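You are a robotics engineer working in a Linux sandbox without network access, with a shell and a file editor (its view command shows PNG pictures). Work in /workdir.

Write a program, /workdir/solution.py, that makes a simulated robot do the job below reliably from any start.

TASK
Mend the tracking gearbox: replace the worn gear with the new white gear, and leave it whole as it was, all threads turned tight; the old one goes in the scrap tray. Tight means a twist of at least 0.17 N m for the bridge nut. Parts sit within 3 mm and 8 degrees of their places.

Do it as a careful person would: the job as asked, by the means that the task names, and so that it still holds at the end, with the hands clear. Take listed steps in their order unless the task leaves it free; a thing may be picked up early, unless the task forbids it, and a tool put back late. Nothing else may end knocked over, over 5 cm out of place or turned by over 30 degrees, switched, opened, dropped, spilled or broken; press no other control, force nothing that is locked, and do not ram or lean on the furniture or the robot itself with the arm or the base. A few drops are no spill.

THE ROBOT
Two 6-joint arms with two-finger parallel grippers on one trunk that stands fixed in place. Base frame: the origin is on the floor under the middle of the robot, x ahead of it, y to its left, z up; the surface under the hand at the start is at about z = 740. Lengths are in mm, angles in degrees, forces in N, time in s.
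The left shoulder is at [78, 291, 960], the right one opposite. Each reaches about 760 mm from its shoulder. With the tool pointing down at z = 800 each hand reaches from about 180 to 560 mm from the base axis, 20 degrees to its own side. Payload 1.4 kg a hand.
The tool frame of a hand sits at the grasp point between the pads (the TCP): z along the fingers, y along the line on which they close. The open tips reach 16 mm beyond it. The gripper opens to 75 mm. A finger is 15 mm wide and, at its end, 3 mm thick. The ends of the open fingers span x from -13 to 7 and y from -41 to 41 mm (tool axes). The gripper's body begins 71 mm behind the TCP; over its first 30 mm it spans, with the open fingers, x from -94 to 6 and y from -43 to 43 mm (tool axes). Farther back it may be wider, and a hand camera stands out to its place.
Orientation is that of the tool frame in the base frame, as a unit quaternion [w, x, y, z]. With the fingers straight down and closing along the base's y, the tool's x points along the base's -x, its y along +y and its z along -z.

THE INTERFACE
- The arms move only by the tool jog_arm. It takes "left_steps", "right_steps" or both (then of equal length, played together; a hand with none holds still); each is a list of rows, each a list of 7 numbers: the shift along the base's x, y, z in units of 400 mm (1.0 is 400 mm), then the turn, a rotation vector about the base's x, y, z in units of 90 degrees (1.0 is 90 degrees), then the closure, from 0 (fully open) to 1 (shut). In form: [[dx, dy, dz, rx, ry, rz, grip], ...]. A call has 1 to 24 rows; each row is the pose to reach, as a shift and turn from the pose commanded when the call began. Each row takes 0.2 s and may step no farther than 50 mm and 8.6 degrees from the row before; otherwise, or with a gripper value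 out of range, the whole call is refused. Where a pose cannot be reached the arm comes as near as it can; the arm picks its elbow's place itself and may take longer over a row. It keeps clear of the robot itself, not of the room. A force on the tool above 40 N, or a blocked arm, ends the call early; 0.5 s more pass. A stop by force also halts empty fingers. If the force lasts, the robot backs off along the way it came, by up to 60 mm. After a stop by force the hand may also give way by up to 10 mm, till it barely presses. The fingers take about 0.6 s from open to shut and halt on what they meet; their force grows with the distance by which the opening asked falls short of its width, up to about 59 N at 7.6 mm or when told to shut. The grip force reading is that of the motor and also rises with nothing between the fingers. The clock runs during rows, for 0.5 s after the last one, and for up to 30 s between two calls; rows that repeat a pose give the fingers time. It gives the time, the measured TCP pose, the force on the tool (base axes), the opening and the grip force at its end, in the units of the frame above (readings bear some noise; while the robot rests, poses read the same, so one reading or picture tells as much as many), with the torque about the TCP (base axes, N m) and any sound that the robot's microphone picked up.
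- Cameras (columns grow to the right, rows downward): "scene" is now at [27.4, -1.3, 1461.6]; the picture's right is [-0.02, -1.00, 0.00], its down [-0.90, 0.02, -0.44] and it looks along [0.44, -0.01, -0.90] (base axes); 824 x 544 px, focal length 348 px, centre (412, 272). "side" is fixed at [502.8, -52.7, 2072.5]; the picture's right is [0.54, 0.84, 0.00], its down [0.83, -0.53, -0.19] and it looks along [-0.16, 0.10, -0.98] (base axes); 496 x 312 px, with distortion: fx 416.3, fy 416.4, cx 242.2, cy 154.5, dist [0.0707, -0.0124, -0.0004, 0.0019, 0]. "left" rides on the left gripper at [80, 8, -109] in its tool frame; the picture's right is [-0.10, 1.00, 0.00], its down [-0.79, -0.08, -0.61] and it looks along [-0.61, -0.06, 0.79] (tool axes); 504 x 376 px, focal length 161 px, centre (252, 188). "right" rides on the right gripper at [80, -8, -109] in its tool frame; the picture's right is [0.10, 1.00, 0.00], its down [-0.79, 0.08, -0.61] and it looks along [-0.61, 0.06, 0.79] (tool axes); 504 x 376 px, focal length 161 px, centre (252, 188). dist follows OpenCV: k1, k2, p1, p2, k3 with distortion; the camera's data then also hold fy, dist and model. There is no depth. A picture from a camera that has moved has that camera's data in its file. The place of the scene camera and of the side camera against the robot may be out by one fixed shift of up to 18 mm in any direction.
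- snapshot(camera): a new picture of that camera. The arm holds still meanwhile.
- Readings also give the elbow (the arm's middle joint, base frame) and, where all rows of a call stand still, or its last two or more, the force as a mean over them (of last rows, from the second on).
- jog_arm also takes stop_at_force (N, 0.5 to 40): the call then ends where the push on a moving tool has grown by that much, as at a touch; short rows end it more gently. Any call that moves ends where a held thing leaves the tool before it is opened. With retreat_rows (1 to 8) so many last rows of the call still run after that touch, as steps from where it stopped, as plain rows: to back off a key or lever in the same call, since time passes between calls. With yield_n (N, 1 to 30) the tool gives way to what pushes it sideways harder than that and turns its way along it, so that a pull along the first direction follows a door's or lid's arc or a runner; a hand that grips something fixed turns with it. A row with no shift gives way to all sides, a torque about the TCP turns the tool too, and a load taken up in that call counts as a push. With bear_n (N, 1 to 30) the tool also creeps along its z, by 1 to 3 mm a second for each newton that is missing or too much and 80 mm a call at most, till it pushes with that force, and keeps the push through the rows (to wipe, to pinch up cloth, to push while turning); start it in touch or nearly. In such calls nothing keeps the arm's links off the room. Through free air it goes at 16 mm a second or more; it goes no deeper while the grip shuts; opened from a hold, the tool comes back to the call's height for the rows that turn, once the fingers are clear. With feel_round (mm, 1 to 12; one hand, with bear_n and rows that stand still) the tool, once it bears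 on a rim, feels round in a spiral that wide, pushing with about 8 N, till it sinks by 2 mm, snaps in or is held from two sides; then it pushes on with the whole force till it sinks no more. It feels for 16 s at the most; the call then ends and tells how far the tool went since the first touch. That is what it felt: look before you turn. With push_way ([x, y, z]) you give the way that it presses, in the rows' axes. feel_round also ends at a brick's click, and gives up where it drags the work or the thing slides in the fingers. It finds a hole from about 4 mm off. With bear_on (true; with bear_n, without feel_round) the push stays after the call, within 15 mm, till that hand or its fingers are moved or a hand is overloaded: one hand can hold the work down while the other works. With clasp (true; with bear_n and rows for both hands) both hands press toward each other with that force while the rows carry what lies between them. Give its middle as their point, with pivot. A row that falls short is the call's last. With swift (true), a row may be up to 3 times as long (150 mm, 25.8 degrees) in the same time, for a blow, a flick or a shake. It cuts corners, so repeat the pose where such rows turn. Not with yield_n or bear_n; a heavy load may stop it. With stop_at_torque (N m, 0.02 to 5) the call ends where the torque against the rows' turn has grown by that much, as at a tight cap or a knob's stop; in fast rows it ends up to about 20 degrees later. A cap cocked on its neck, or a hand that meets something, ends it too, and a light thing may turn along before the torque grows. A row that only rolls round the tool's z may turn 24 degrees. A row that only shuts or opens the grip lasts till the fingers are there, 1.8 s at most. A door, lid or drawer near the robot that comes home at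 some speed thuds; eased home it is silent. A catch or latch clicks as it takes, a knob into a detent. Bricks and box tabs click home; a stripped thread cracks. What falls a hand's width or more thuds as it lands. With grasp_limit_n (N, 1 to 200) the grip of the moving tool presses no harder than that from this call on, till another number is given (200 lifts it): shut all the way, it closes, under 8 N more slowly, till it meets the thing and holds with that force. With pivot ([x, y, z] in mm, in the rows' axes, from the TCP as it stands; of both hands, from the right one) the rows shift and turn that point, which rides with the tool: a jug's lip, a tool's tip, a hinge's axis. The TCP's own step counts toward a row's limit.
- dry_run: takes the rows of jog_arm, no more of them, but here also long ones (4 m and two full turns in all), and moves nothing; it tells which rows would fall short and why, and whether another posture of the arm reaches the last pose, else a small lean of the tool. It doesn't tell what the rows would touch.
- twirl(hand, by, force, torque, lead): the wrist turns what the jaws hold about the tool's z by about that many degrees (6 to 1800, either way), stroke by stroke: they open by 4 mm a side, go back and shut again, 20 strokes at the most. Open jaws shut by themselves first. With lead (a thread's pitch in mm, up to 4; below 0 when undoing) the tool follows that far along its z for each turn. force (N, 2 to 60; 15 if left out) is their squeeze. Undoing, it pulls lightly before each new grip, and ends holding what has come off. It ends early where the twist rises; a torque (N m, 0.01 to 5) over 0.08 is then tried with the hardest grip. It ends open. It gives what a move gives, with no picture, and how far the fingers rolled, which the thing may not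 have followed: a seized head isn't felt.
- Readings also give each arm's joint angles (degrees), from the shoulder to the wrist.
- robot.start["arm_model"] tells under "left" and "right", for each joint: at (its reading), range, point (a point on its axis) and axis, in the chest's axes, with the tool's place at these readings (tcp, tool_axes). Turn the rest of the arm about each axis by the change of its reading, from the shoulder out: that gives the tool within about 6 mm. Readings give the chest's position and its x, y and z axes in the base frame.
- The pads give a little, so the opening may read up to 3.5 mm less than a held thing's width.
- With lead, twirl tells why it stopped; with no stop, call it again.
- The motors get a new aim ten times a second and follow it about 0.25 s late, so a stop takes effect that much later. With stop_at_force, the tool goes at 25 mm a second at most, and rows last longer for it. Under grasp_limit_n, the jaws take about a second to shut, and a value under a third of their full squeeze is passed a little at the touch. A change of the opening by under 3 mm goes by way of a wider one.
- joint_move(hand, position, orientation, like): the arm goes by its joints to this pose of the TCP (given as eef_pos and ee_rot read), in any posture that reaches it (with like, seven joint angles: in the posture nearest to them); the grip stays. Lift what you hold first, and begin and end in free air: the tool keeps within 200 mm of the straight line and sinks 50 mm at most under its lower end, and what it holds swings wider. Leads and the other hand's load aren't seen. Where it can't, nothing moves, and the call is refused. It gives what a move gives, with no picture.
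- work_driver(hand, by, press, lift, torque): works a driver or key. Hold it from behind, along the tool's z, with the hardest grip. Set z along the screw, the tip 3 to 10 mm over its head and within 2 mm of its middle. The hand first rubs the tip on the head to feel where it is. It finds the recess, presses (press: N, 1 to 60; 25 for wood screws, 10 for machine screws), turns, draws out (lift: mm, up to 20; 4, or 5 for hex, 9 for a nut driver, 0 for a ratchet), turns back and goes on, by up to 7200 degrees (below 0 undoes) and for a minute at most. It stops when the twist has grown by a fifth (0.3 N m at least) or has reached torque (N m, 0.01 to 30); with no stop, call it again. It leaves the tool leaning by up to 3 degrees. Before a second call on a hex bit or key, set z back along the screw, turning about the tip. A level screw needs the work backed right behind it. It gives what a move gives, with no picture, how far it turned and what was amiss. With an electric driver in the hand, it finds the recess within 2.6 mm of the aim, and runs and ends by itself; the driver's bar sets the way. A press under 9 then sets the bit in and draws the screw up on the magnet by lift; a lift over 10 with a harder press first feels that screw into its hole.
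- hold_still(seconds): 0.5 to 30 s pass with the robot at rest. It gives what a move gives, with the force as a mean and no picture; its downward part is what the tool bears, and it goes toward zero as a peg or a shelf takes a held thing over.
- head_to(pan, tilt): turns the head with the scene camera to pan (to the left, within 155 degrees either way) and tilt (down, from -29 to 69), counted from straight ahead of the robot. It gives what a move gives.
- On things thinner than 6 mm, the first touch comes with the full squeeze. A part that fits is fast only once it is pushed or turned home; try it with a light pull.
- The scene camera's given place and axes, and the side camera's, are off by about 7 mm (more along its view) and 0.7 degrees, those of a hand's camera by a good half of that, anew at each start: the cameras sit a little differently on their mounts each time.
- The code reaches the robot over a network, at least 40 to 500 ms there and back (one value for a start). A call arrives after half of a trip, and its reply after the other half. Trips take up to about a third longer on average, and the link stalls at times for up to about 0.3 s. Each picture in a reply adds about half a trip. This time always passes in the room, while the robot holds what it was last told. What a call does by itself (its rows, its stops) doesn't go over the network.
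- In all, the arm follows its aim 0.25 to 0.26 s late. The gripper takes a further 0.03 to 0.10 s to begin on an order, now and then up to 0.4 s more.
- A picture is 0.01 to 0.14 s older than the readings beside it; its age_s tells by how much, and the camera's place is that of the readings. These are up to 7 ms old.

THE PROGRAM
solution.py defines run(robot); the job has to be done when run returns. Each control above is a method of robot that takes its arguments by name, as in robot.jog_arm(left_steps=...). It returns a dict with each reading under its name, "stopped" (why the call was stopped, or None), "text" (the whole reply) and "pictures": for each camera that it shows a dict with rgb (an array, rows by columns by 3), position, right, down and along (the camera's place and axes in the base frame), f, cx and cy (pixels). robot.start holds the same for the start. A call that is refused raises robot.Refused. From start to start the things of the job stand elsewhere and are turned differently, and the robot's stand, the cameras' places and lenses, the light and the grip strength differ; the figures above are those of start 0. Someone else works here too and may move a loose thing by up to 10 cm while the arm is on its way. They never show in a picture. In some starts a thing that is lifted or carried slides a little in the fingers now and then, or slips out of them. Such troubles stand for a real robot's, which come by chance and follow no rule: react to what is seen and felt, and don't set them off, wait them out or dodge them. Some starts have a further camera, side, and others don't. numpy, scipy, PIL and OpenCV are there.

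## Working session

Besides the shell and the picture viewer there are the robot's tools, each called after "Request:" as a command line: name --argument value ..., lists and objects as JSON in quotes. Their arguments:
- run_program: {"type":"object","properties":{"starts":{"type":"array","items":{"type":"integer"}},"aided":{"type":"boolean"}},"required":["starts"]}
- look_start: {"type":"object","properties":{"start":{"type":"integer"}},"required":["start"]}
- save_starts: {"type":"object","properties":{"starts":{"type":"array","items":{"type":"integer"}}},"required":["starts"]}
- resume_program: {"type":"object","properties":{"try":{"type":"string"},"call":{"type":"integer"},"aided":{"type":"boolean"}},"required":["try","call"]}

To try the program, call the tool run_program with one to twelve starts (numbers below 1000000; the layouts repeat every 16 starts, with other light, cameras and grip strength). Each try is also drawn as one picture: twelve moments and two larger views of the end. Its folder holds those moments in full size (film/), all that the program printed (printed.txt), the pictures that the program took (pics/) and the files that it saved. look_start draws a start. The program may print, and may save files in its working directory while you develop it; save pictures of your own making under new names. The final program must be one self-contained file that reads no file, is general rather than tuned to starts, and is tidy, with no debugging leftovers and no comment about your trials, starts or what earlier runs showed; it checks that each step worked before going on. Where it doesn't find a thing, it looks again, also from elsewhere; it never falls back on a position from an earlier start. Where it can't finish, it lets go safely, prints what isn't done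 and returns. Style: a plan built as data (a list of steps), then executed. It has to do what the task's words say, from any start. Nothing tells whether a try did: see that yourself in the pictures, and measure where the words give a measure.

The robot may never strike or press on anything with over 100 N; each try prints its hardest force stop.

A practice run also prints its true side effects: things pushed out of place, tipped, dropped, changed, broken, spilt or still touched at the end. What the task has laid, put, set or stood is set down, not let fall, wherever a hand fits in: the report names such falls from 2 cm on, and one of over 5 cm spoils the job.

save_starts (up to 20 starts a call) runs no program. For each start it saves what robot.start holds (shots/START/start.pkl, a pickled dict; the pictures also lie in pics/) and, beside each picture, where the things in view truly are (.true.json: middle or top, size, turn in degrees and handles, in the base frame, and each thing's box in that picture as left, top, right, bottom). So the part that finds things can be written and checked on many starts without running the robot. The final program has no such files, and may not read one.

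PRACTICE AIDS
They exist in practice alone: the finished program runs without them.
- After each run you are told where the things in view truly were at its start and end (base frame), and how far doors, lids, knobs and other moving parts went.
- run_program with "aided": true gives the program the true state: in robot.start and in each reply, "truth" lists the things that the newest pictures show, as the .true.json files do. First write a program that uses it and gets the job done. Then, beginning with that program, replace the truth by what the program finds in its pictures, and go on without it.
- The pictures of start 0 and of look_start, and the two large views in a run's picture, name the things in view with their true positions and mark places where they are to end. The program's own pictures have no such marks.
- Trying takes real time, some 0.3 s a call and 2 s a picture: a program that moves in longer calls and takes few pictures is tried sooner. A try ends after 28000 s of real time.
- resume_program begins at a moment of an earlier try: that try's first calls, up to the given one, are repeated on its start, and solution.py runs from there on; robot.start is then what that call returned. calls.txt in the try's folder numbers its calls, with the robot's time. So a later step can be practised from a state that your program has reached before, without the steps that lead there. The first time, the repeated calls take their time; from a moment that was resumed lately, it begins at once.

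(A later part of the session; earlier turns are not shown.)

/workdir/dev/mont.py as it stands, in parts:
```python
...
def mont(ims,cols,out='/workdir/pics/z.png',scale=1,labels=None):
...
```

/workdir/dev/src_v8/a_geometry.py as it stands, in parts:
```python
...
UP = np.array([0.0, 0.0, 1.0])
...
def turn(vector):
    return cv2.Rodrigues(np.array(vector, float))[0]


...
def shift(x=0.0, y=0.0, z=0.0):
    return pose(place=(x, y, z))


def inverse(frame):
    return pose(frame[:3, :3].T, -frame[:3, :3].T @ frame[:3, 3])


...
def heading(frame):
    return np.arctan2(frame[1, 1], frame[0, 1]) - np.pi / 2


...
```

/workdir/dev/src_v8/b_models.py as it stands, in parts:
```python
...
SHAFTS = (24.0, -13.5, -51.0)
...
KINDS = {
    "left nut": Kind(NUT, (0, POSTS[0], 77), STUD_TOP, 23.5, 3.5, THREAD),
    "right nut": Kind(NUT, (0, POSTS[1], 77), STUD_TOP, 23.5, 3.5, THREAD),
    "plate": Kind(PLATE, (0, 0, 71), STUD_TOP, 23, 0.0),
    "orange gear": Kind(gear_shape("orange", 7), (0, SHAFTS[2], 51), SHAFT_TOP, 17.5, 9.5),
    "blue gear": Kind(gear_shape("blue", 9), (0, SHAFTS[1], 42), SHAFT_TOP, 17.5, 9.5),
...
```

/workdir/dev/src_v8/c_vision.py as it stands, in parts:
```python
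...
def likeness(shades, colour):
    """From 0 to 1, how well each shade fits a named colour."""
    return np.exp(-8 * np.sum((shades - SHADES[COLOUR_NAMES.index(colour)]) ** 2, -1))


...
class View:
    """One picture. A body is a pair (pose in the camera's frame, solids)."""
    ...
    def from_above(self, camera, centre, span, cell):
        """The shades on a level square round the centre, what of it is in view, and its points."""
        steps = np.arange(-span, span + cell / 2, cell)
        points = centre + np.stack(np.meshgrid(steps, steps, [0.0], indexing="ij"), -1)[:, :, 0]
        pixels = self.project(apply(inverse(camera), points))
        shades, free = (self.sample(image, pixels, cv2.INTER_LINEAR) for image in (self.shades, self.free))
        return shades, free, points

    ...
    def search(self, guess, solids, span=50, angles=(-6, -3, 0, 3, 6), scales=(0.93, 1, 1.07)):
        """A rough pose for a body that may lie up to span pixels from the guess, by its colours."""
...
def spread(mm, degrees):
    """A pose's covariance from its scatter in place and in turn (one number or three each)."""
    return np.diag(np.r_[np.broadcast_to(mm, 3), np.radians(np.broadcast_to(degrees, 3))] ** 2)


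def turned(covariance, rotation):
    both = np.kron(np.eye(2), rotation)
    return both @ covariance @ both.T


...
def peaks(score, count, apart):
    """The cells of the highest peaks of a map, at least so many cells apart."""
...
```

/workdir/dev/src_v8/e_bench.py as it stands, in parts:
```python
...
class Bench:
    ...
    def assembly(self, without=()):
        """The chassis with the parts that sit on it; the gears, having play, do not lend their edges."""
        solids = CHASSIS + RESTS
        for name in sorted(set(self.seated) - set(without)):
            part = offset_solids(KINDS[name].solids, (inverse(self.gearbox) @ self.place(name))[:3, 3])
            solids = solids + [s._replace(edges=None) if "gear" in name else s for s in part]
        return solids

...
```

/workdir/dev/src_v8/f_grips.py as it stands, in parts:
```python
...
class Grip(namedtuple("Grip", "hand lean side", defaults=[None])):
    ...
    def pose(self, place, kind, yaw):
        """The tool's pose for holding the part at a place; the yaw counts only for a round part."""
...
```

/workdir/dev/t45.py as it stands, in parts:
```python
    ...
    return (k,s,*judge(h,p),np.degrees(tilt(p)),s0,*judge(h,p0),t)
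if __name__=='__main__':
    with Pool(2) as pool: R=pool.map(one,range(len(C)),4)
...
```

Request:
run_program --starts '[224,225,226,227,228,229,230,231,232,233,234,235]'

```text
start 224: the program ran to its end; ended at 1160 s after 727 calls; force stops 0; side effects: none; picture: runs/027_start224/film.png
truly, at the start (base frame, mm): white gear middle [291.0, -122.0, 758.0], turned 78.0 degrees; blue gear middle [375.0, 97.0, 800.0], turned -86.0 degrees; orange gear middle [375.0, 59.0, 809.0], turned -86.0 degrees; bridge plate middle [375.0, 110.0, 823.0], turned -90.0 degrees; bridge nut middle [375.0, 215.0, 833.0], turned -90.0 degrees; bridge nut middle [375.0, 5.0, 833.0], turned -90.0 degrees; worn gear middle [375.0, 134.0, 791.0], turned -86.0 degrees; scrap tray top [430.0, -120.0, 753.0], turned -90.0 degrees; gearbox chassis middle [375.0, 110.0, 794.0], turned -90.0 degrees; gearbox board middle [405.0, 110.0, 749.0], turned -90.0 degrees; scrap tray middle [430.0, -120.0, 761.0], turned -90.0 degrees; gearbox leaflet middle [685.0, 118.0, 873.0], turned -89.0 degrees
truly, at the end (base frame, mm): white gear middle [377.0, 133.0, 791.0], turned 112.0 degrees; blue gear middle [377.0, 96.0, 800.0], turned -83.0 degrees; orange gear middle [377.0, 59.0, 809.0], turned -86.0 degrees; bridge plate middle [377.0, 109.0, 823.0], turned -90.0 degrees; bridge nut middle [377.0, 215.0, 833.0], turned -119.0 degrees; bridge nut middle [377.0, 5.0, 833.0], turned -77.0 degrees; worn gear middle [432.0, -119.0, 762.0], turned -107.0 degrees; scrap tray top [431.0, -120.0, 753.0], turned -90.0 degrees; gearbox chassis middle [377.0, 110.0, 794.0], turned -90.0 degrees; gearbox board middle [406.0, 110.0, 749.0], turned -90.0 degrees; scrap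 tray middle [431.0, -120.0, 761.0], turned -90.0 degrees; yellow lead middle [563.0, -348.0, 743.0]; red lead middle [563.0, -473.0, 743.0]
The gearbox is mended.

start 225: the program ran to its end; ended at 1200 s after 719 calls; force stops 0; side effects: none; picture: runs/027_start225/film.png
truly, at the start (base frame, mm): white gear middle [324.0, -226.0, 758.0], turned 58.0 degrees; blue gear middle [425.0, -54.0, 800.0], turned -86.0 degrees; orange gear middle [425.0, -91.0, 809.0], turned -86.0 degrees; bridge plate middle [425.0, -40.0, 823.0], turned -90.0 degrees; bridge nut middle [425.0, 65.0, 833.0], turned -90.0 degrees; bridge nut middle [425.0, -145.0, 833.0], turned -90.0 degrees; worn gear middle [425.0, -16.0, 791.0], turned -86.0 degrees; scrap tray top [480.0, -270.0, 753.0], turned -90.0 degrees; scrap tray middle [480.0, -270.0, 761.0], turned -90.0 degrees; gearbox chassis middle [425.0, -40.0, 794.0], turned -90.0 degrees; gearbox board middle [455.0, -40.0, 749.0], turned -90.0 degrees
truly, at the end (base frame, mm): white gear middle [427.0, -16.0, 791.0], turned 83.0 degrees; blue gear middle [427.0, -53.0, 800.0], turned -87.0 degrees; orange gear middle [427.0, -91.0, 809.0], turned -86.0 degrees; bridge plate middle [426.0, -39.0, 823.0], turned -90.0 degrees; bridge nut middle [426.0, 65.0, 833.0], turned -124.0 degrees; bridge nut middle [426.0, -145.0, 833.0], turned 31.0 degrees; worn gear middle [479.0, -269.0, 762.0], turned -120.0 degrees; scrap tray top [480.0, -270.0, 753.0], turned -90.0 degrees; scrap tray middle [480.0, -270.0, 761.0], turned -90.0 degrees; gearbox chassis middle [426.0, -40.0, 794.0], turned -90.0 degrees; gearbox board middle [455.0, -40.0, 749.0], turned -90.0 degrees
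The gearbox is mended.

start 226: the program ran to its end; ended at 1356 s after 797 calls; force stops 0; side effects: none; picture: runs/027_start226/film.png
truly, at the start (base frame, mm): white gear middle [425.0, -208.0, 758.0], turned -56.0 degrees; blue gear middle [475.0, -4.0, 800.0], turned -86.0 degrees; orange gear middle [475.0, -41.0, 809.0], turned -86.0 degrees; bridge plate middle [475.0, 10.0, 823.0], turned -90.0 degrees; bridge nut middle [475.0, 115.0, 833.0], turned -90.0 degrees; bridge nut middle [475.0, -95.0, 833.0], turned -90.0 degrees; worn gear middle [475.0, 34.0, 791.0], turned -86.0 degrees; scrap tray top [530.0, -220.0, 753.0], turned -90.0 degrees; gearbox chassis middle [475.0, 10.0, 794.0], turned -90.0 degrees; gearbox board middle [505.0, 10.0, 749.0], turned -90.0 degrees
truly, at the end (base frame, mm): white gear middle [479.0, 34.0, 791.0], turned -45.0 degrees; blue gear middle [479.0, -4.0, 800.0], turned -84.0 degrees; orange gear middle [479.0, -41.0, 809.0], turned -87.0 degrees; bridge plate middle [478.0, 9.0, 823.0], turned -90.0 degrees; bridge nut middle [478.0, 114.0, 833.0], turned -106.0 degrees; bridge nut middle [479.0, -96.0, 833.0], turned 30.0 degrees; worn gear middle [528.0, -221.0, 762.0], turned -101.0 degrees; scrap tray top [530.0, -220.0, 753.0], turned -90.0 degrees; scrap tray middle [530.0, -220.0, 761.0], turned -90.0 degrees; gearbox chassis middle [479.0, 9.0, 794.0], turned -90.0 degrees; gearbox board middle [505.0, 10.0, 749.0], turned -90.0 degrees
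The gearbox is mended.

start 227: the program ran to its end; ended at 1656 s after 888 calls; force stops 0; side effects: none; picture: runs/027_start227/film.png
truly, at the start (base frame, mm): white gear middle [390.0, 133.0, 757.0], turned 74.0 degrees; blue gear middle [525.0, 97.0, 800.0], turned -86.0 degrees; orange gear middle [525.0, 59.0, 809.0], turned -86.0 degrees; bridge plate middle [525.0, 110.0, 823.0], turned -90.0 degrees; bridge nut middle [525.0, 215.0, 833.0], turned -90.0 degrees; bridge nut middle [525.0, 5.0, 833.0], turned -90.0 degrees; worn gear middle [525.0, 134.0, 791.0], turned -86.0 degrees; scrap tray top [478.0, -175.0, 753.0], turned -97.0 degrees; scrap tray middle [478.0, -175.0, 761.0], turned -97.0 degrees; gearbox chassis middle [525.0, 110.0, 794.0], turned -90.0 degrees; gearbox board middle [555.0, 110.0, 749.0], turned -90.0 degrees
truly, at the end (base frame, mm): white gear middle [526.0, 134.0, 791.0], turned 82.0 degrees; blue gear middle [525.0, 97.0, 800.0], turned -92.0 degrees; orange gear middle [524.0, 59.0, 809.0], turned -86.0 degrees; bridge plate middle [524.0, 110.0, 823.0], turned -91.0 degrees; bridge nut middle [527.0, 215.0, 833.0], turned -121.0 degrees; bridge nut middle [523.0, 5.0, 833.0], turned -124.0 degrees; worn gear middle [477.0, -175.0, 762.0], turned -112.0 degrees; scrap tray top [478.0, -175.0, 753.0], turned -97.0 degrees; scrap tray middle [478.0, -175.0, 761.0], turned -97.0 degrees; gearbox chassis middle [525.0, 110.0, 794.0], turned -91.0 degrees; gearbox board middle [555.0, 110.0, 749.0], turned -90.0 degrees
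The gearbox is mended.

start 228: the program ran to its end; ended at 1484 s after 834 calls; force stops 0; side effects: none; picture: runs/027_start228/film.png
truly, at the start (base frame, mm): white gear middle [354.0, 167.0, 758.0], turned 148.0 degrees; blue gear middle [475.0, 96.0, 800.0], turned -86.0 degrees; orange gear middle [475.0, 59.0, 809.0], turned -86.0 degrees; bridge plate middle [475.0, 110.0, 823.0], turned -90.0 degrees; bridge nut middle [475.0, 215.0, 833.0], turned -90.0 degrees; bridge nut middle [475.0, 5.0, 833.0], turned -90.0 degrees; worn gear middle [475.0, 134.0, 791.0], turned -86.0 degrees; scrap tray top [530.0, -120.0, 753.0], turned -90.0 degrees; gearbox chassis middle [475.0, 110.0, 794.0], turned -90.0 degrees; gearbox board middle [505.0, 110.0, 749.0], turned -90.0 degrees; scrap tray middle [530.0, -120.0, 761.0], turned -90.0 degrees
truly, at the end (base frame, mm): white gear middle [477.0, 134.0, 791.0], turned 150.0 degrees; blue gear middle [476.0, 96.0, 800.0], turned -85.0 degrees; orange gear middle [476.0, 59.0, 809.0], turned -84.0 degrees; bridge plate middle [476.0, 109.0, 823.0], turned -90.0 degrees; bridge nut middle [477.0, 215.0, 833.0], turned -116.0 degrees; bridge nut middle [475.0, 5.0, 833.0], turned -102.0 degrees; worn gear middle [532.0, -123.0, 762.0], turned -90.0 degrees; scrap tray top [530.0, -120.0, 753.0], turned -90.0 degrees; gearbox chassis middle [476.0, 110.0, 794.0], turned -91.0 degrees; gearbox board middle [506.0, 110.0, 749.0], turned -90.0 degrees; scrap tray middle [530.0, -120.0, 761.0], turned -90.0 degrees
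The gearbox is mended.

start 229: the program ran to its end; ended at 124 s after 89 calls; force stops 0; side effects: none; picture: runs/027_start229/film.png
truly, at the start (base frame, mm): white gear middle [470.0, -38.0, 758.0], turned -60.0 degrees; blue gear middle [375.0, -54.0, 800.0], turned -86.0 degrees; orange gear middle [375.0, -91.0, 809.0], turned -86.0 degrees; bridge plate middle [375.0, -40.0, 823.0], turned -90.0 degrees; bridge nut middle [375.0, 65.0, 833.0], turned -90.0 degrees; bridge nut middle [375.0, -145.0, 833.0], turned -90.0 degrees; worn gear middle [375.0, -16.0, 791.0], turned -86.0 degrees; scrap tray top [308.0, -295.0, 753.0], turned 87.0 degrees; gearbox chassis middle [375.0, -40.0, 794.0], turned -90.0 degrees; scrap tray middle [308.0, -295.0, 761.0], turned 87.0 degrees; gearbox board middle [405.0, -40.0, 749.0], turned -90.0 degrees
truly, at the end (base frame, mm): white gear middle [470.0, -38.0, 758.0], turned -60.0 degrees; blue gear middle [375.0, -54.0, 800.0], turned -86.0 degrees; orange gear middle [375.0, -91.0, 809.0], turned -86.0 degrees; bridge plate middle [375.0, -40.0, 823.0], turned -90.0 degrees; bridge nut middle [375.0, 65.0, 833.0], turned -90.0 degrees; bridge nut middle [375.0, -145.0, 833.0], turned -90.0 degrees; worn gear middle [375.0, -16.0, 791.0], turned -86.0 degrees; scrap tray top [308.0, -295.0, 753.0], turned 87.0 degrees; scrap tray middle [308.0, -295.0, 761.0], turned 87.0 degrees; gearbox chassis middle [375.0, -40.0, 794.0], turned -90.0 degrees; gearbox board middle [405.0, -40.0, 749.0], turned -90.0 degrees; yellow lead middle [563.0, -498.0, 743.0]
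Could not find the gearbox: the gearbox was not found.
Not done: find the gearbox; choose where to lay the plate; undo the right nut and lay it aside; undo the left nut and lay it aside; take the plate off; take the orange gear off; take the blue gear off; put the worn gear in the scrap tray; fit the white gear; put the blue gear back; put the orange gear back; put the plate back; put the left nut on; screw the left nut tight; put the right nut on; screw the right nut tight; see that the worn gear is still in the tray; take the hands clear.

start 230: the program ran to its end; ended at 1514 s after 771 calls; force stops 0; side effects: none; picture: runs/027_start230/film.png
truly, at the start (base frame, mm): white gear middle [346.0, -140.0, 758.0], turned -106.0 degrees; blue gear middle [425.0, 96.0, 800.0], turned -86.0 degrees; orange gear middle [425.0, 59.0, 809.0], turned -86.0 degrees; bridge plate middle [425.0, 110.0, 823.0], turned -90.0 degrees; bridge nut middle [425.0, 215.0, 833.0], turned -90.0 degrees; bridge nut middle [425.0, 5.0, 833.0], turned -90.0 degrees; worn gear middle [425.0, 134.0, 791.0], turned -86.0 degrees; scrap tray top [461.0, -84.0, 753.0], turned 176.0 degrees; gearbox chassis middle [425.0, 110.0, 794.0], turned -90.0 degrees; scrap tray middle [461.0, -84.0, 761.0], turned 176.0 degrees; gearbox board middle [455.0, 110.0, 749.0], turned -90.0 degrees; yellow lead middle [613.0, -348.0, 743.0]
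truly, at the end (base frame, mm): white gear middle [426.0, 133.0, 791.0], turned -73.0 degrees; blue gear middle [426.0, 96.0, 800.0], turned -85.0 degrees; orange gear middle [426.0, 59.0, 809.0], turned -83.0 degrees; bridge plate middle [425.0, 109.0, 823.0], turned -90.0 degrees; bridge nut middle [425.0, 215.0, 833.0], turned -122.0 degrees; bridge nut middle [425.0, 5.0, 833.0], turned -87.0 degrees; worn gear middle [461.0, -87.0, 762.0], turned -106.0 degrees; scrap tray top [461.0, -84.0, 753.0], turned 176.0 degrees; gearbox chassis middle [425.0, 110.0, 794.0], turned -90.0 degrees; gearbox board middle [455.0, 110.0, 749.0], turned -90.0 degrees; scrap tray middle [461.0, -84.0, 761.0], turned 176.0 degrees; yellow lead middle [613.0, -348.0, 743.0]
The gearbox is mended.

start 231: the program ran to its end; ended at 1248 s after 748 calls; force stops 0; side effects: none; picture: runs/027_start231/film.png
truly, at the start (base frame, mm): white gear middle [300.0, -59.0, 758.0], turned 24.0 degrees; blue gear middle [425.0, 147.0, 800.0], turned -86.0 degrees; orange gear middle [425.0, 109.0, 809.0], turned -86.0 degrees; bridge plate middle [425.0, 160.0, 823.0], turned -90.0 degrees; bridge nut middle [425.0, 265.0, 833.0], turned -90.0 degrees; bridge nut middle [425.0, 55.0, 833.0], turned -90.0 degrees; worn gear middle [425.0, 184.0, 791.0], turned -86.0 degrees; scrap tray top [480.0, -70.0, 753.0], turned -90.0 degrees; gearbox chassis middle [425.0, 160.0, 794.0], turned -90.0 degrees; gearbox board middle [455.0, 160.0, 749.0], turned -90.0 degrees; scrap tray middle [480.0, -70.0, 761.0], turned -90.0 degrees
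truly, at the end (base frame, mm): white gear middle [427.0, 184.0, 791.0], turned 61.0 degrees; blue gear middle [426.0, 146.0, 800.0], turned -87.0 degrees; orange gear middle [426.0, 109.0, 809.0], turned -86.0 degrees; bridge plate middle [426.0, 159.0, 823.0], turned -90.0 degrees; bridge nut middle [427.0, 265.0, 833.0], turned -134.0 degrees; bridge nut middle [426.0, 55.0, 833.0], turned -87.0 degrees; worn gear middle [481.0, -71.0, 762.0], turned -108.0 degrees; scrap tray top [481.0, -70.0, 753.0], turned -90.0 degrees; gearbox chassis middle [426.0, 160.0, 794.0], turned -90.0 degrees; gearbox board middle [455.0, 160.0, 749.0], turned -90.0 degrees; scrap tray middle [481.0, -70.0, 761.0], turned -90.0 degrees; yellow lead middle [613.0, -298.0, 743.0]
The gearbox is mended.

start 232: the program ran to its end; ended at 1394 s after 706 calls; force stops 0; side effects: none; picture: runs/027_start232/film.png
truly, at the start (base frame, mm): white gear middle [247.0, 8.0, 758.0], turned 121.0 degrees; blue gear middle [375.0, 146.0, 800.0], turned -86.0 degrees; orange gear middle [375.0, 109.0, 809.0], turned -86.0 degrees; bridge plate middle [375.0, 160.0, 823.0], turned -90.0 degrees; bridge nut middle [375.0, 265.0, 833.0], turned -90.0 degrees; bridge nut middle [375.0, 55.0, 833.0], turned -90.0 degrees; worn gear middle [375.0, 184.0, 791.0], turned -86.0 degrees; scrap tray top [430.0, -70.0, 753.0], turned -90.0 degrees; gearbox chassis middle [375.0, 160.0, 794.0], turned -90.0 degrees; gearbox board middle [405.0, 160.0, 749.0], turned -90.0 degrees; scrap tray middle [430.0, -70.0, 761.0], turned -90.0 degrees; gearbox leaflet middle [695.0, 101.0, 873.0], turned -91.0 degrees
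truly, at the end (base frame, mm): white gear middle [377.0, 184.0, 791.0], turned 174.0 degrees; blue gear middle [377.0, 146.0, 800.0], turned -86.0 degrees; orange gear middle [376.0, 109.0, 809.0], turned -85.0 degrees; bridge plate middle [377.0, 160.0, 823.0], turned -90.0 degrees; bridge nut middle [377.0, 265.0, 833.0], turned -117.0 degrees; bridge nut middle [376.0, 55.0, 833.0], turned -85.0 degrees; worn gear middle [432.0, -71.0, 762.0], turned -110.0 degrees; scrap tray top [431.0, -70.0, 753.0], turned -90.0 degrees; gearbox chassis middle [376.0, 160.0, 794.0], turned -90.0 degrees; gearbox board middle [406.0, 160.0, 749.0], turned -90.0 degrees; scrap tray middle [431.0, -70.0, 761.0], turned -90.0 degrees; yellow lead middle [563.0, -298.0, 743.0]; red lead middle [563.0, -423.0, 743.0]
The gearbox is mended.

start 233: the program ran to its end; ended at 1299 s after 718 calls; force stops 0; side effects: none; picture: runs/027_start233/film.png
truly, at the start (base frame, mm): white gear middle [306.0, -43.0, 758.0], turned 109.0 degrees; blue gear middle [425.0, 47.0, 800.0], turned -86.0 degrees; orange gear middle [425.0, 9.0, 809.0], turned -86.0 degrees; bridge plate middle [425.0, 60.0, 823.0], turned -90.0 degrees; bridge nut middle [425.0, 165.0, 833.0], turned -90.0 degrees; bridge nut middle [425.0, -45.0, 833.0], turned -90.0 degrees; worn gear middle [425.0, 84.0, 791.0], turned -86.0 degrees; scrap tray top [480.0, -170.0, 753.0], turned -90.0 degrees; gearbox chassis middle [425.0, 60.0, 794.0], turned -90.0 degrees; scrap tray middle [480.0, -170.0, 761.0], turned -90.0 degrees; gearbox board middle [455.0, 60.0, 749.0], turned -90.0 degrees
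truly, at the end (base frame, mm): white gear middle [429.0, 84.0, 791.0], turned 149.0 degrees; blue gear middle [429.0, 47.0, 800.0], turned -88.0 degrees; orange gear middle [429.0, 9.0, 809.0], turned -85.0 degrees; bridge plate middle [429.0, 60.0, 823.0], turned -89.0 degrees; bridge nut middle [428.0, 165.0, 833.0], turned -101.0 degrees; bridge nut middle [429.0, -45.0, 833.0], turned 14.0 degrees; worn gear middle [479.0, -170.0, 762.0], turned -83.0 degrees; scrap tray top [481.0, -170.0, 753.0], turned -90.0 degrees; scrap tray middle [481.0, -170.0, 761.0], turned -90.0 degrees; gearbox chassis middle [429.0, 60.0, 794.0], turned -90.0 degrees; gearbox board middle [456.0, 60.0, 749.0], turned -90.0 degrees
The gearbox is mended.

start 234: the program ran to its end; ended at 1542 s after 811 calls; force stops 0; side effects: none; picture: runs/027_start234/film.png
truly, at the start (base frame, mm): white gear middle [369.0, 103.0, 758.0], turned 28.0 degrees; blue gear middle [475.0, -4.0, 800.0], turned -86.0 degrees; orange gear middle [475.0, -41.0, 809.0], turned -86.0 degrees; bridge plate middle [475.0, 10.0, 823.0], turned -90.0 degrees; bridge nut middle [475.0, 115.0, 833.0], turned -90.0 degrees; bridge nut middle [475.0, -95.0, 833.0], turned -90.0 degrees; worn gear middle [475.0, 34.0, 791.0], turned -86.0 degrees; scrap tray top [530.0, -220.0, 753.0], turned -90.0 degrees; gearbox chassis middle [475.0, 10.0, 794.0], turned -90.0 degrees; gearbox board middle [505.0, 10.0, 749.0], turned -90.0 degrees; scrap tray middle [530.0, -220.0, 761.0], turned -90.0 degrees
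truly, at the end (base frame, mm): white gear middle [478.0, 34.0, 791.0], turned 10.0 degrees; blue gear middle [478.0, -3.0, 800.0], turned -87.0 degrees; orange gear middle [478.0, -41.0, 809.0], turned -86.0 degrees; bridge plate middle [478.0, 10.0, 823.0], turned -90.0 degrees; bridge nut middle [478.0, 115.0, 833.0], turned -101.0 degrees; bridge nut middle [477.0, -95.0, 833.0], turned 27.0 degrees; worn gear middle [528.0, -220.0, 762.0], turned -83.0 degrees; scrap tray top [530.0, -220.0, 753.0], turned -90.0 degrees; scrap tray middle [530.0, -220.0, 761.0], turned -90.0 degrees; gearbox chassis middle [478.0, 10.0, 794.0], turned -90.0 degrees
The gearbox is mended.

start 235: the program ran to its end; ended at 1802 s after 938 calls; force stops 0; side effects: none; picture: runs/027_start235/film.png
truly, at the start (base frame, mm): white gear middle [392.0, -71.0, 757.0], turned -90.0 degrees; blue gear middle [525.0, 47.0, 800.0], turned -86.0 degrees; orange gear middle [525.0, 9.0, 809.0], turned -86.0 degrees; bridge plate middle [525.0, 60.0, 823.0], turned -90.0 degrees; bridge nut middle [525.0, 165.0, 833.0], turned -90.0 degrees; bridge nut middle [525.0, -45.0, 833.0], turned -90.0 degrees; worn gear middle [525.0, 84.0, 791.0], turned -86.0 degrees; scrap tray top [545.0, -153.0, 753.0], turned 148.0 degrees; gearbox chassis middle [525.0, 60.0, 794.0], turned -90.0 degrees; scrap tray middle [545.0, -153.0, 761.0], turned 148.0 degrees; gearbox board middle [555.0, 60.0, 749.0], turned -90.0 degrees
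truly, at the end (base frame, mm): white gear middle [528.0, 84.0, 791.0], turned -72.0 degrees; blue gear middle [527.0, 47.0, 800.0], turned -90.0 degrees; orange gear middle [526.0, 10.0, 809.0], turned -86.0 degrees; bridge plate middle [528.0, 60.0, 823.0], turned -91.0 degrees; bridge nut middle [530.0, 166.0, 833.0], turned -62.0 degrees; bridge nut middle [525.0, -44.0, 833.0], turned -59.0 degrees; worn gear middle [550.0, -153.0, 762.0], turned -87.0 degrees; scrap tray top [545.0, -153.0, 753.0], turned 148.0 degrees; gearbox chassis middle [528.0, 61.0, 794.0], turned -91.0 degrees; scrap tray middle [545.0, -153.0, 761.0], turned 148.0 degrees
The gearbox is mended.
```

```bash
cd /workdir; ls runs/027_start229/pics | head -20; head -20 runs/027_start229/calls.txt | cut -c1-200; cat dev/pm.py
```

```text
000_left.json
000_left.png
000_right.json
000_right.png
000_scene.json
000_scene.png
000_side.json
000_side.png
006_scene.json
006_scene.png
008_scene.json
008_scene.png
010_scene.json
010_scene.png
012_scene.json
012_scene.png
018_scene.json
018_scene.png
020_scene.json
020_scene.png
1 2.4 s jog_arm
2 3.5 s hold_still
3 5.9 s jog_arm
4 6.9 s hold_still
5 7.0 s snapshot
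6 10.1 s head_to
7 10.2 s snapshot
8 13.2 s head_to
9 13.3 s snapshot
10 16.0 s head_to
11 16.1 s snapshot
12 19.0 s jog_arm
13 20.0 s hold_still
14 21.0 s jog_arm
15 22.1 s hold_still
16 22.1 s snapshot
17 25.2 s head_to
18 25.2 s snapshot
19 28.3 s head_to
20 28.4 s snapshot
# pm.py RUN cols scale pics... : montage of a run's own pictures
import sys,glob
from PIL import Image
from mont import mont
run,c,s=sys.argv[1],int(sys.argv[2]),float(sys.argv[3]); ns=[int(x) for x in sys.argv[4:] if not x.startswith('c')]
crop=[tuple(map(int,x[1:].split(','))) for x in sys.argv[4:] if x.startswith('c')]
ims=[Image.open(glob.glob(f'/workdir/runs/{run}/pics/{n:03d}_*.png')[0]).convert('RGB') for n in ns]
ims=[im.crop(crop[0]) if crop else im for im in ims]
mont([im.resize((int(im.width*s),int(im.height*s)),Image.BICUBIC) for im in ims],c,labels=ns)
```

View /workdir/runs/027_start229/film.png

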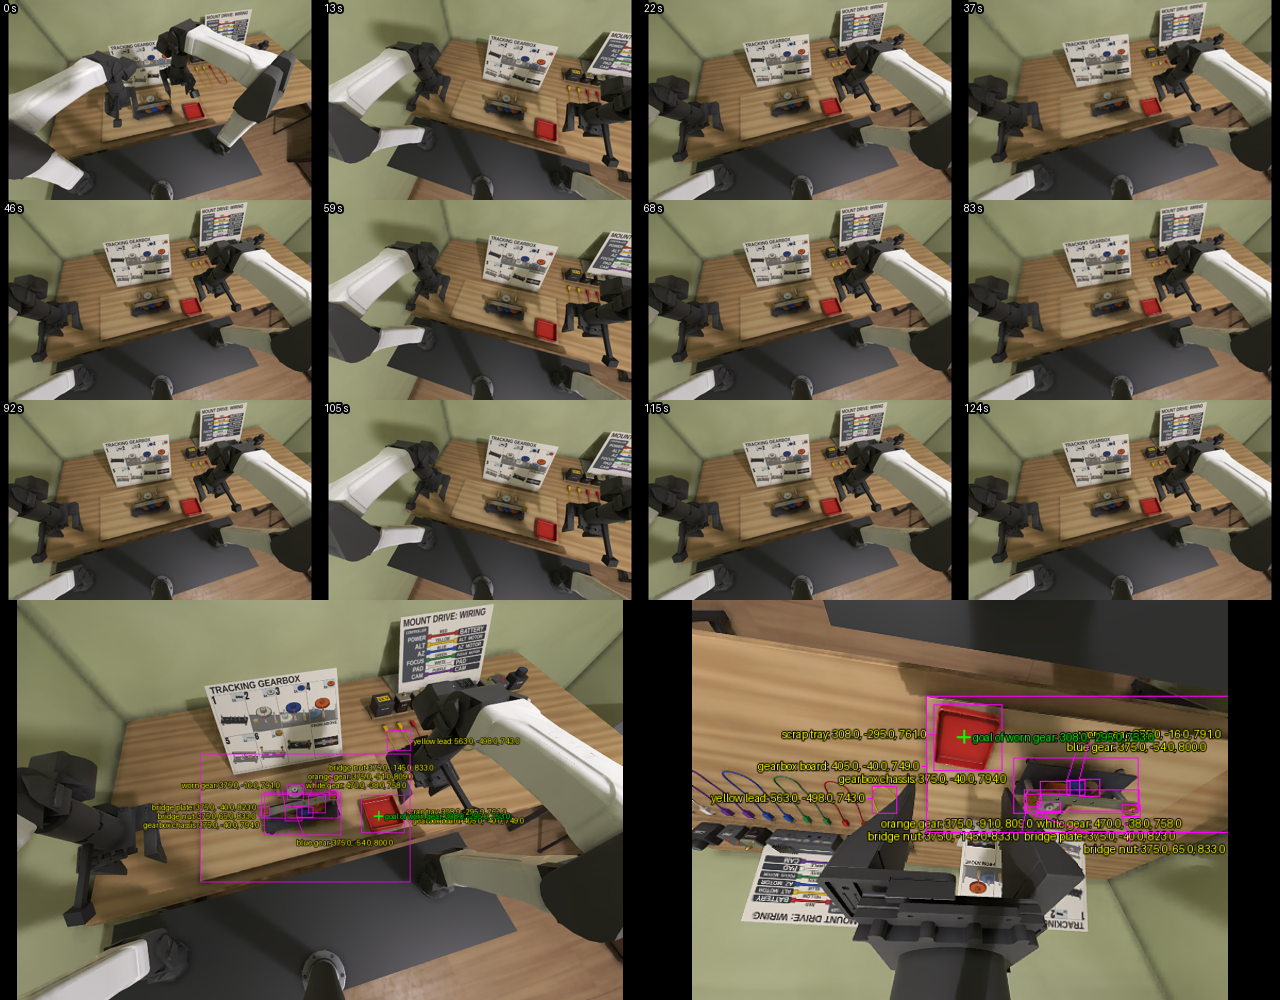

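```bash
cd /workdir/dev; cat lib.py | head -60; cat mont.py; cat ../runs/027_start229/pics/006_scene.json; ls ../shots | tr '\n' ' '; grep -ln "find_gearbox" *.py
```

```text
import glob,os,pickle,json,sys,time
_d=os.path.dirname(os.path.abspath(__file__))
exec(compile(''.join(open(f).read() for f in sorted(glob.glob(_d+'/src/[a-y]_*.py'))),'src','exec'))
Bench.say=Hand.say=lambda *a: None
from mont import mont,scat
np.set_printoptions(precision=2,suppress=True,linewidth=180)
def start(s): return pickle.load(open(f'/workdir/shots/{s}/start.pkl','rb'))
def truth(s):
    T={}
    for f in glob.glob(f'/workdir/shots/{s}/pics/*.true.json'):
        for t in json.load(open(f))['things']:
            if 'centre' in t: T[t['name']]=t
    return T
import sys,pickle,numpy as np
from PIL import Image,ImageDraw
def pics(run):
    L=pickle.load(open(f'/workdir/runs/{run}/log.pkl','rb'))
    return [(c,r0,r['pictures'][c]) for k,c,r0,r in L if k=='snap']
def mont(ims,cols,out='/workdir/pics/z.png',scale=1,labels=None):
    ims=[Image.fromarray(i) if isinstance(i,np.ndarray) else i for i in ims]
    w=int(max(i.width for i in ims)*scale);h=int(max(i.height for i in ims)*scale)
    W=Image.new('RGB',(w*cols,h*((len(ims)+cols-1)//cols)))
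    for k,i in enumerate(ims):
        i=i.resize((int(i.width*scale),int(i.height*scale)),Image.BICUBIC)
        ImageDraw.Draw(i).text((3,3),str(labels[k] if labels else k),fill=(255,255,0))
        W.paste(i,(w*(k%cols),h*(k//cols)))
    W.save(out)
def scat(series,cols,w=330,h=260,out='/workdir/pics/z.png'):
    ims=[]
    for name,x,y in series:
        im=Image.new('RGB',(w,h),'white');d=ImageDraw.Draw(im);x=np.array(x,float);y=np.array(y,float)
        X=30+(x-x.min())/(np.ptp(x)+1e-9)*(w-40);Y=h-20-(y-y.min())/(np.ptp(y)+1e-9)*(h-40)
        for a,b in zip(X,Y):d.ellipse([a-2,b-2,a+2,b+2],fill='blue')
        d.text((60,2),name,fill='red');d.text((0,14),'%.2f'%y.max(),fill='black');d.text((0,h-28),'%.2f'%y.min(),fill='black');d.text((30,h-12),'%.2f'%x.min(),fill='black');d.text((w-45,h-12),'%.2f'%x.max(),fill='black');d.rectangle([0,0,w-1,h-1],outline='gray');ims.append(im)
    mont(ims,cols,out,labels=['']*len(ims))
{"position": [33.9, -18.3, 1469.0], "right": [-0.2229, -0.9748, 0.0], "down": [-0.8315, 0.1901, -0.522], "along": [0.5089, -0.1164, -0.8529], "f": 317.2, "cx": 412.0, "cy": 272.0, "age_s": 0.044}0 1 10 11 12 13 14 15 2 3 4 5 6 7 8 9 solution_v8.py
t11.py
t13.py
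t27.py
```

```bash
cd /workdir/dev; python3 pm.py 027_start229 2 2.5 6 8 10 12 c280,200,540,400; ls -t /workdir/dev/*.png /tmp/*.png 2>/dev/null | head -3
```

```text
(no output)
```

View /workdir/pics/z.png

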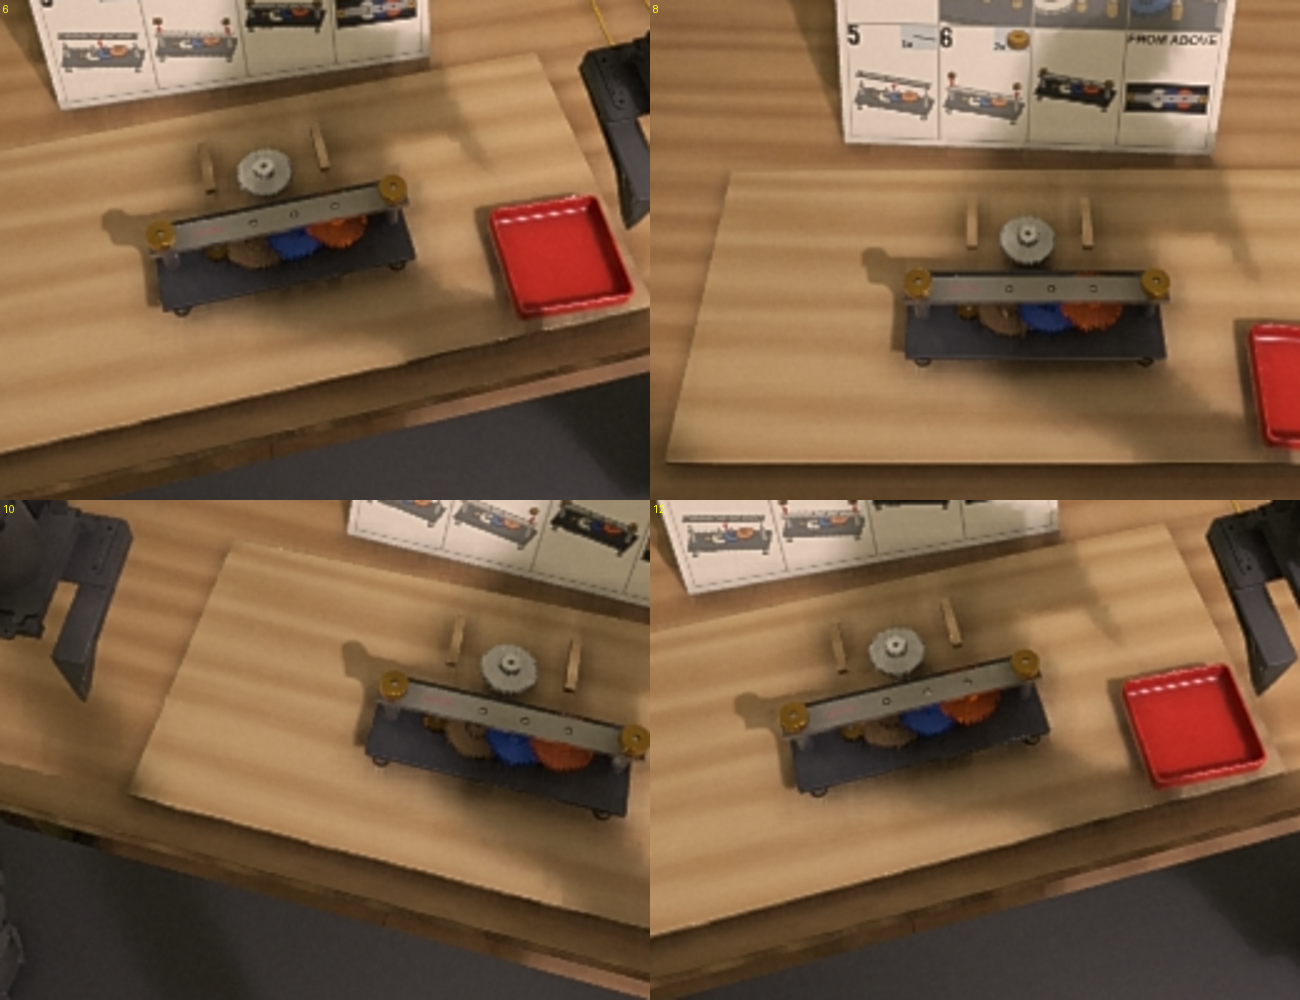

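```bash
cd /workdir/dev; cat > t52.py <<'E'
from lib import *
from PIL import Image
def load(f):
    d=json.load(open(f.replace('.png','.json'))); d['rgb']=np.array(Image.open(f).convert('RGB')); return d
class B(Bench):
    def __init__(s):
        s.gearbox=np.eye(4); s.seated={n:0.0 for n in KINDS if n not in('white gear','tray')}; s.held=None; s.lying={}
solids=B().assembly()
if __name__=='__main__':
  ims=[]
  for n in (6,8,10,12):
    view=View(load(f'/workdir/runs/027_start229/pics/{n:03d}_scene.png')); table=740
    shades, free, points = view.from_above(view.given, np.array([420.0, 0, table + 60]), 420, 2)
    blue, orange = (cv2.blur(likeness(shades, colour) * free, (13, 13)) for colour in ("blue", "orange"))
    cool = ((shades[..., 1] > -0.12) & (shades[..., 0] < 0.12) & (shades[..., 2] < 2.0) & (free > 0.9))
    ims.append((np.clip(np.dstack([orange*2,cool*0.4,blue*2]),0,1)*255).astype(np.uint8)[::-1,::-1].copy())
    for top, cell in peaks(blue * cv2.dilate(orange, np.ones((45, 45), np.uint8)), 3, 30):
        offsets = points[..., :2] - points[cell][:2]
        distance = np.linalg.norm(offsets, axis=-1)
        cloud = offsets[cool & (distance < 135)]
        if len(cloud) < 100: print('few');continue
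        along = np.linalg.eigh(np.cov(cloud.T))[1][:, 1]
        along *= -np.sign(np.sum((orange * (distance < 70))[..., None] * offsets, (0, 1)) @ along)
        guess = pose(turn(UP * np.arctan2(-along[0], along[1])), (*points[cell][:2], table + 9)) @ shift(y=-SHAFTS[1])
        g0=guess
        guess = inverse(view.given) @ guess
        st = view.search(guess, solids, 30, (-12, -8, -4, 0, 4, 8, 12), (1,))
        fit = view.fit(guess, solids, [], guess[:3, 3], turned(spread(25, (0.7, 0.7, 15)), guess[:3, :3]),(5, 4, 3, 2.5, 2), st)
        F=view.given@fit.frame
        print(n,round(top,3),points[cell],len(cloud),'yaw',round(np.degrees(heading(g0))),(view.given@st)[:3,3],F[:3,3],round(np.degrees(heading(F)),1),fit.matched,round(fit.share,2))
  mont(ims,2)
E
timeout 200 python3 -u t52.py
```

```text
6 0.056 [370. -60. 800.] 271 yaw -27 [380.38 -50.2  750.97] [373.53 -55.77 758.09] -14.8 119 0.22
6 0.0 [ 812. -222.  800.] 461 yaw 40 [ 827.43 -177.04  766.75] [ 800.78 -163.36  779.24] 33.5 80 0.15
6 0.0 [364.  36. 800.] 271 yaw -207 [409.97  83.72 780.22] [400.87  74.9  757.42] -198.3 74 0.13
8 0.028 [372. -60. 800.] 264 yaw -29 [391.75  23.57 754.2 ] [389.16  19.64 757.72] -25.0 83 0.16
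8 0.0 [ 812. -226.  800.] 387 yaw 22 [ 739.39 -202.24  681.16] [ 772.45 -207.99  651.35] 7.0 63 0.13
8 0.0 [364.  36. 800.] 264 yaw -209 [410.24  96.36 780.86] [402.33  92.23 767.67] -204.1 52 0.09
10 0.039 [374. -60. 800.] 295 yaw -32 [454.67 -99.17 796.04] [450.69 -88.81 797.51] -34.0 20 0.04
10 0.0 [368.  40. 800.] 295 yaw -212 [407.65 110.4  778.68] [399.14 100.1  798.04] -211.9 58 0.1
few
12 0.061 [370. -60. 800.] 275 yaw -31 [372.51 -48.62 746.63] [372.11 -52.92 731.27] -23.8 98 0.18
12 0.0 [ 814. -220.  800.] 492 yaw 38 [ 828.1  -182.27  766.96] [ 831.67 -173.57  763.73] 28.5 79 0.15
12 0.0 [366.  40. 800.] 275 yaw -211 [404.38  87.39 777.14] [374.55  80.42 802.77] -201.7 67 0.12
```

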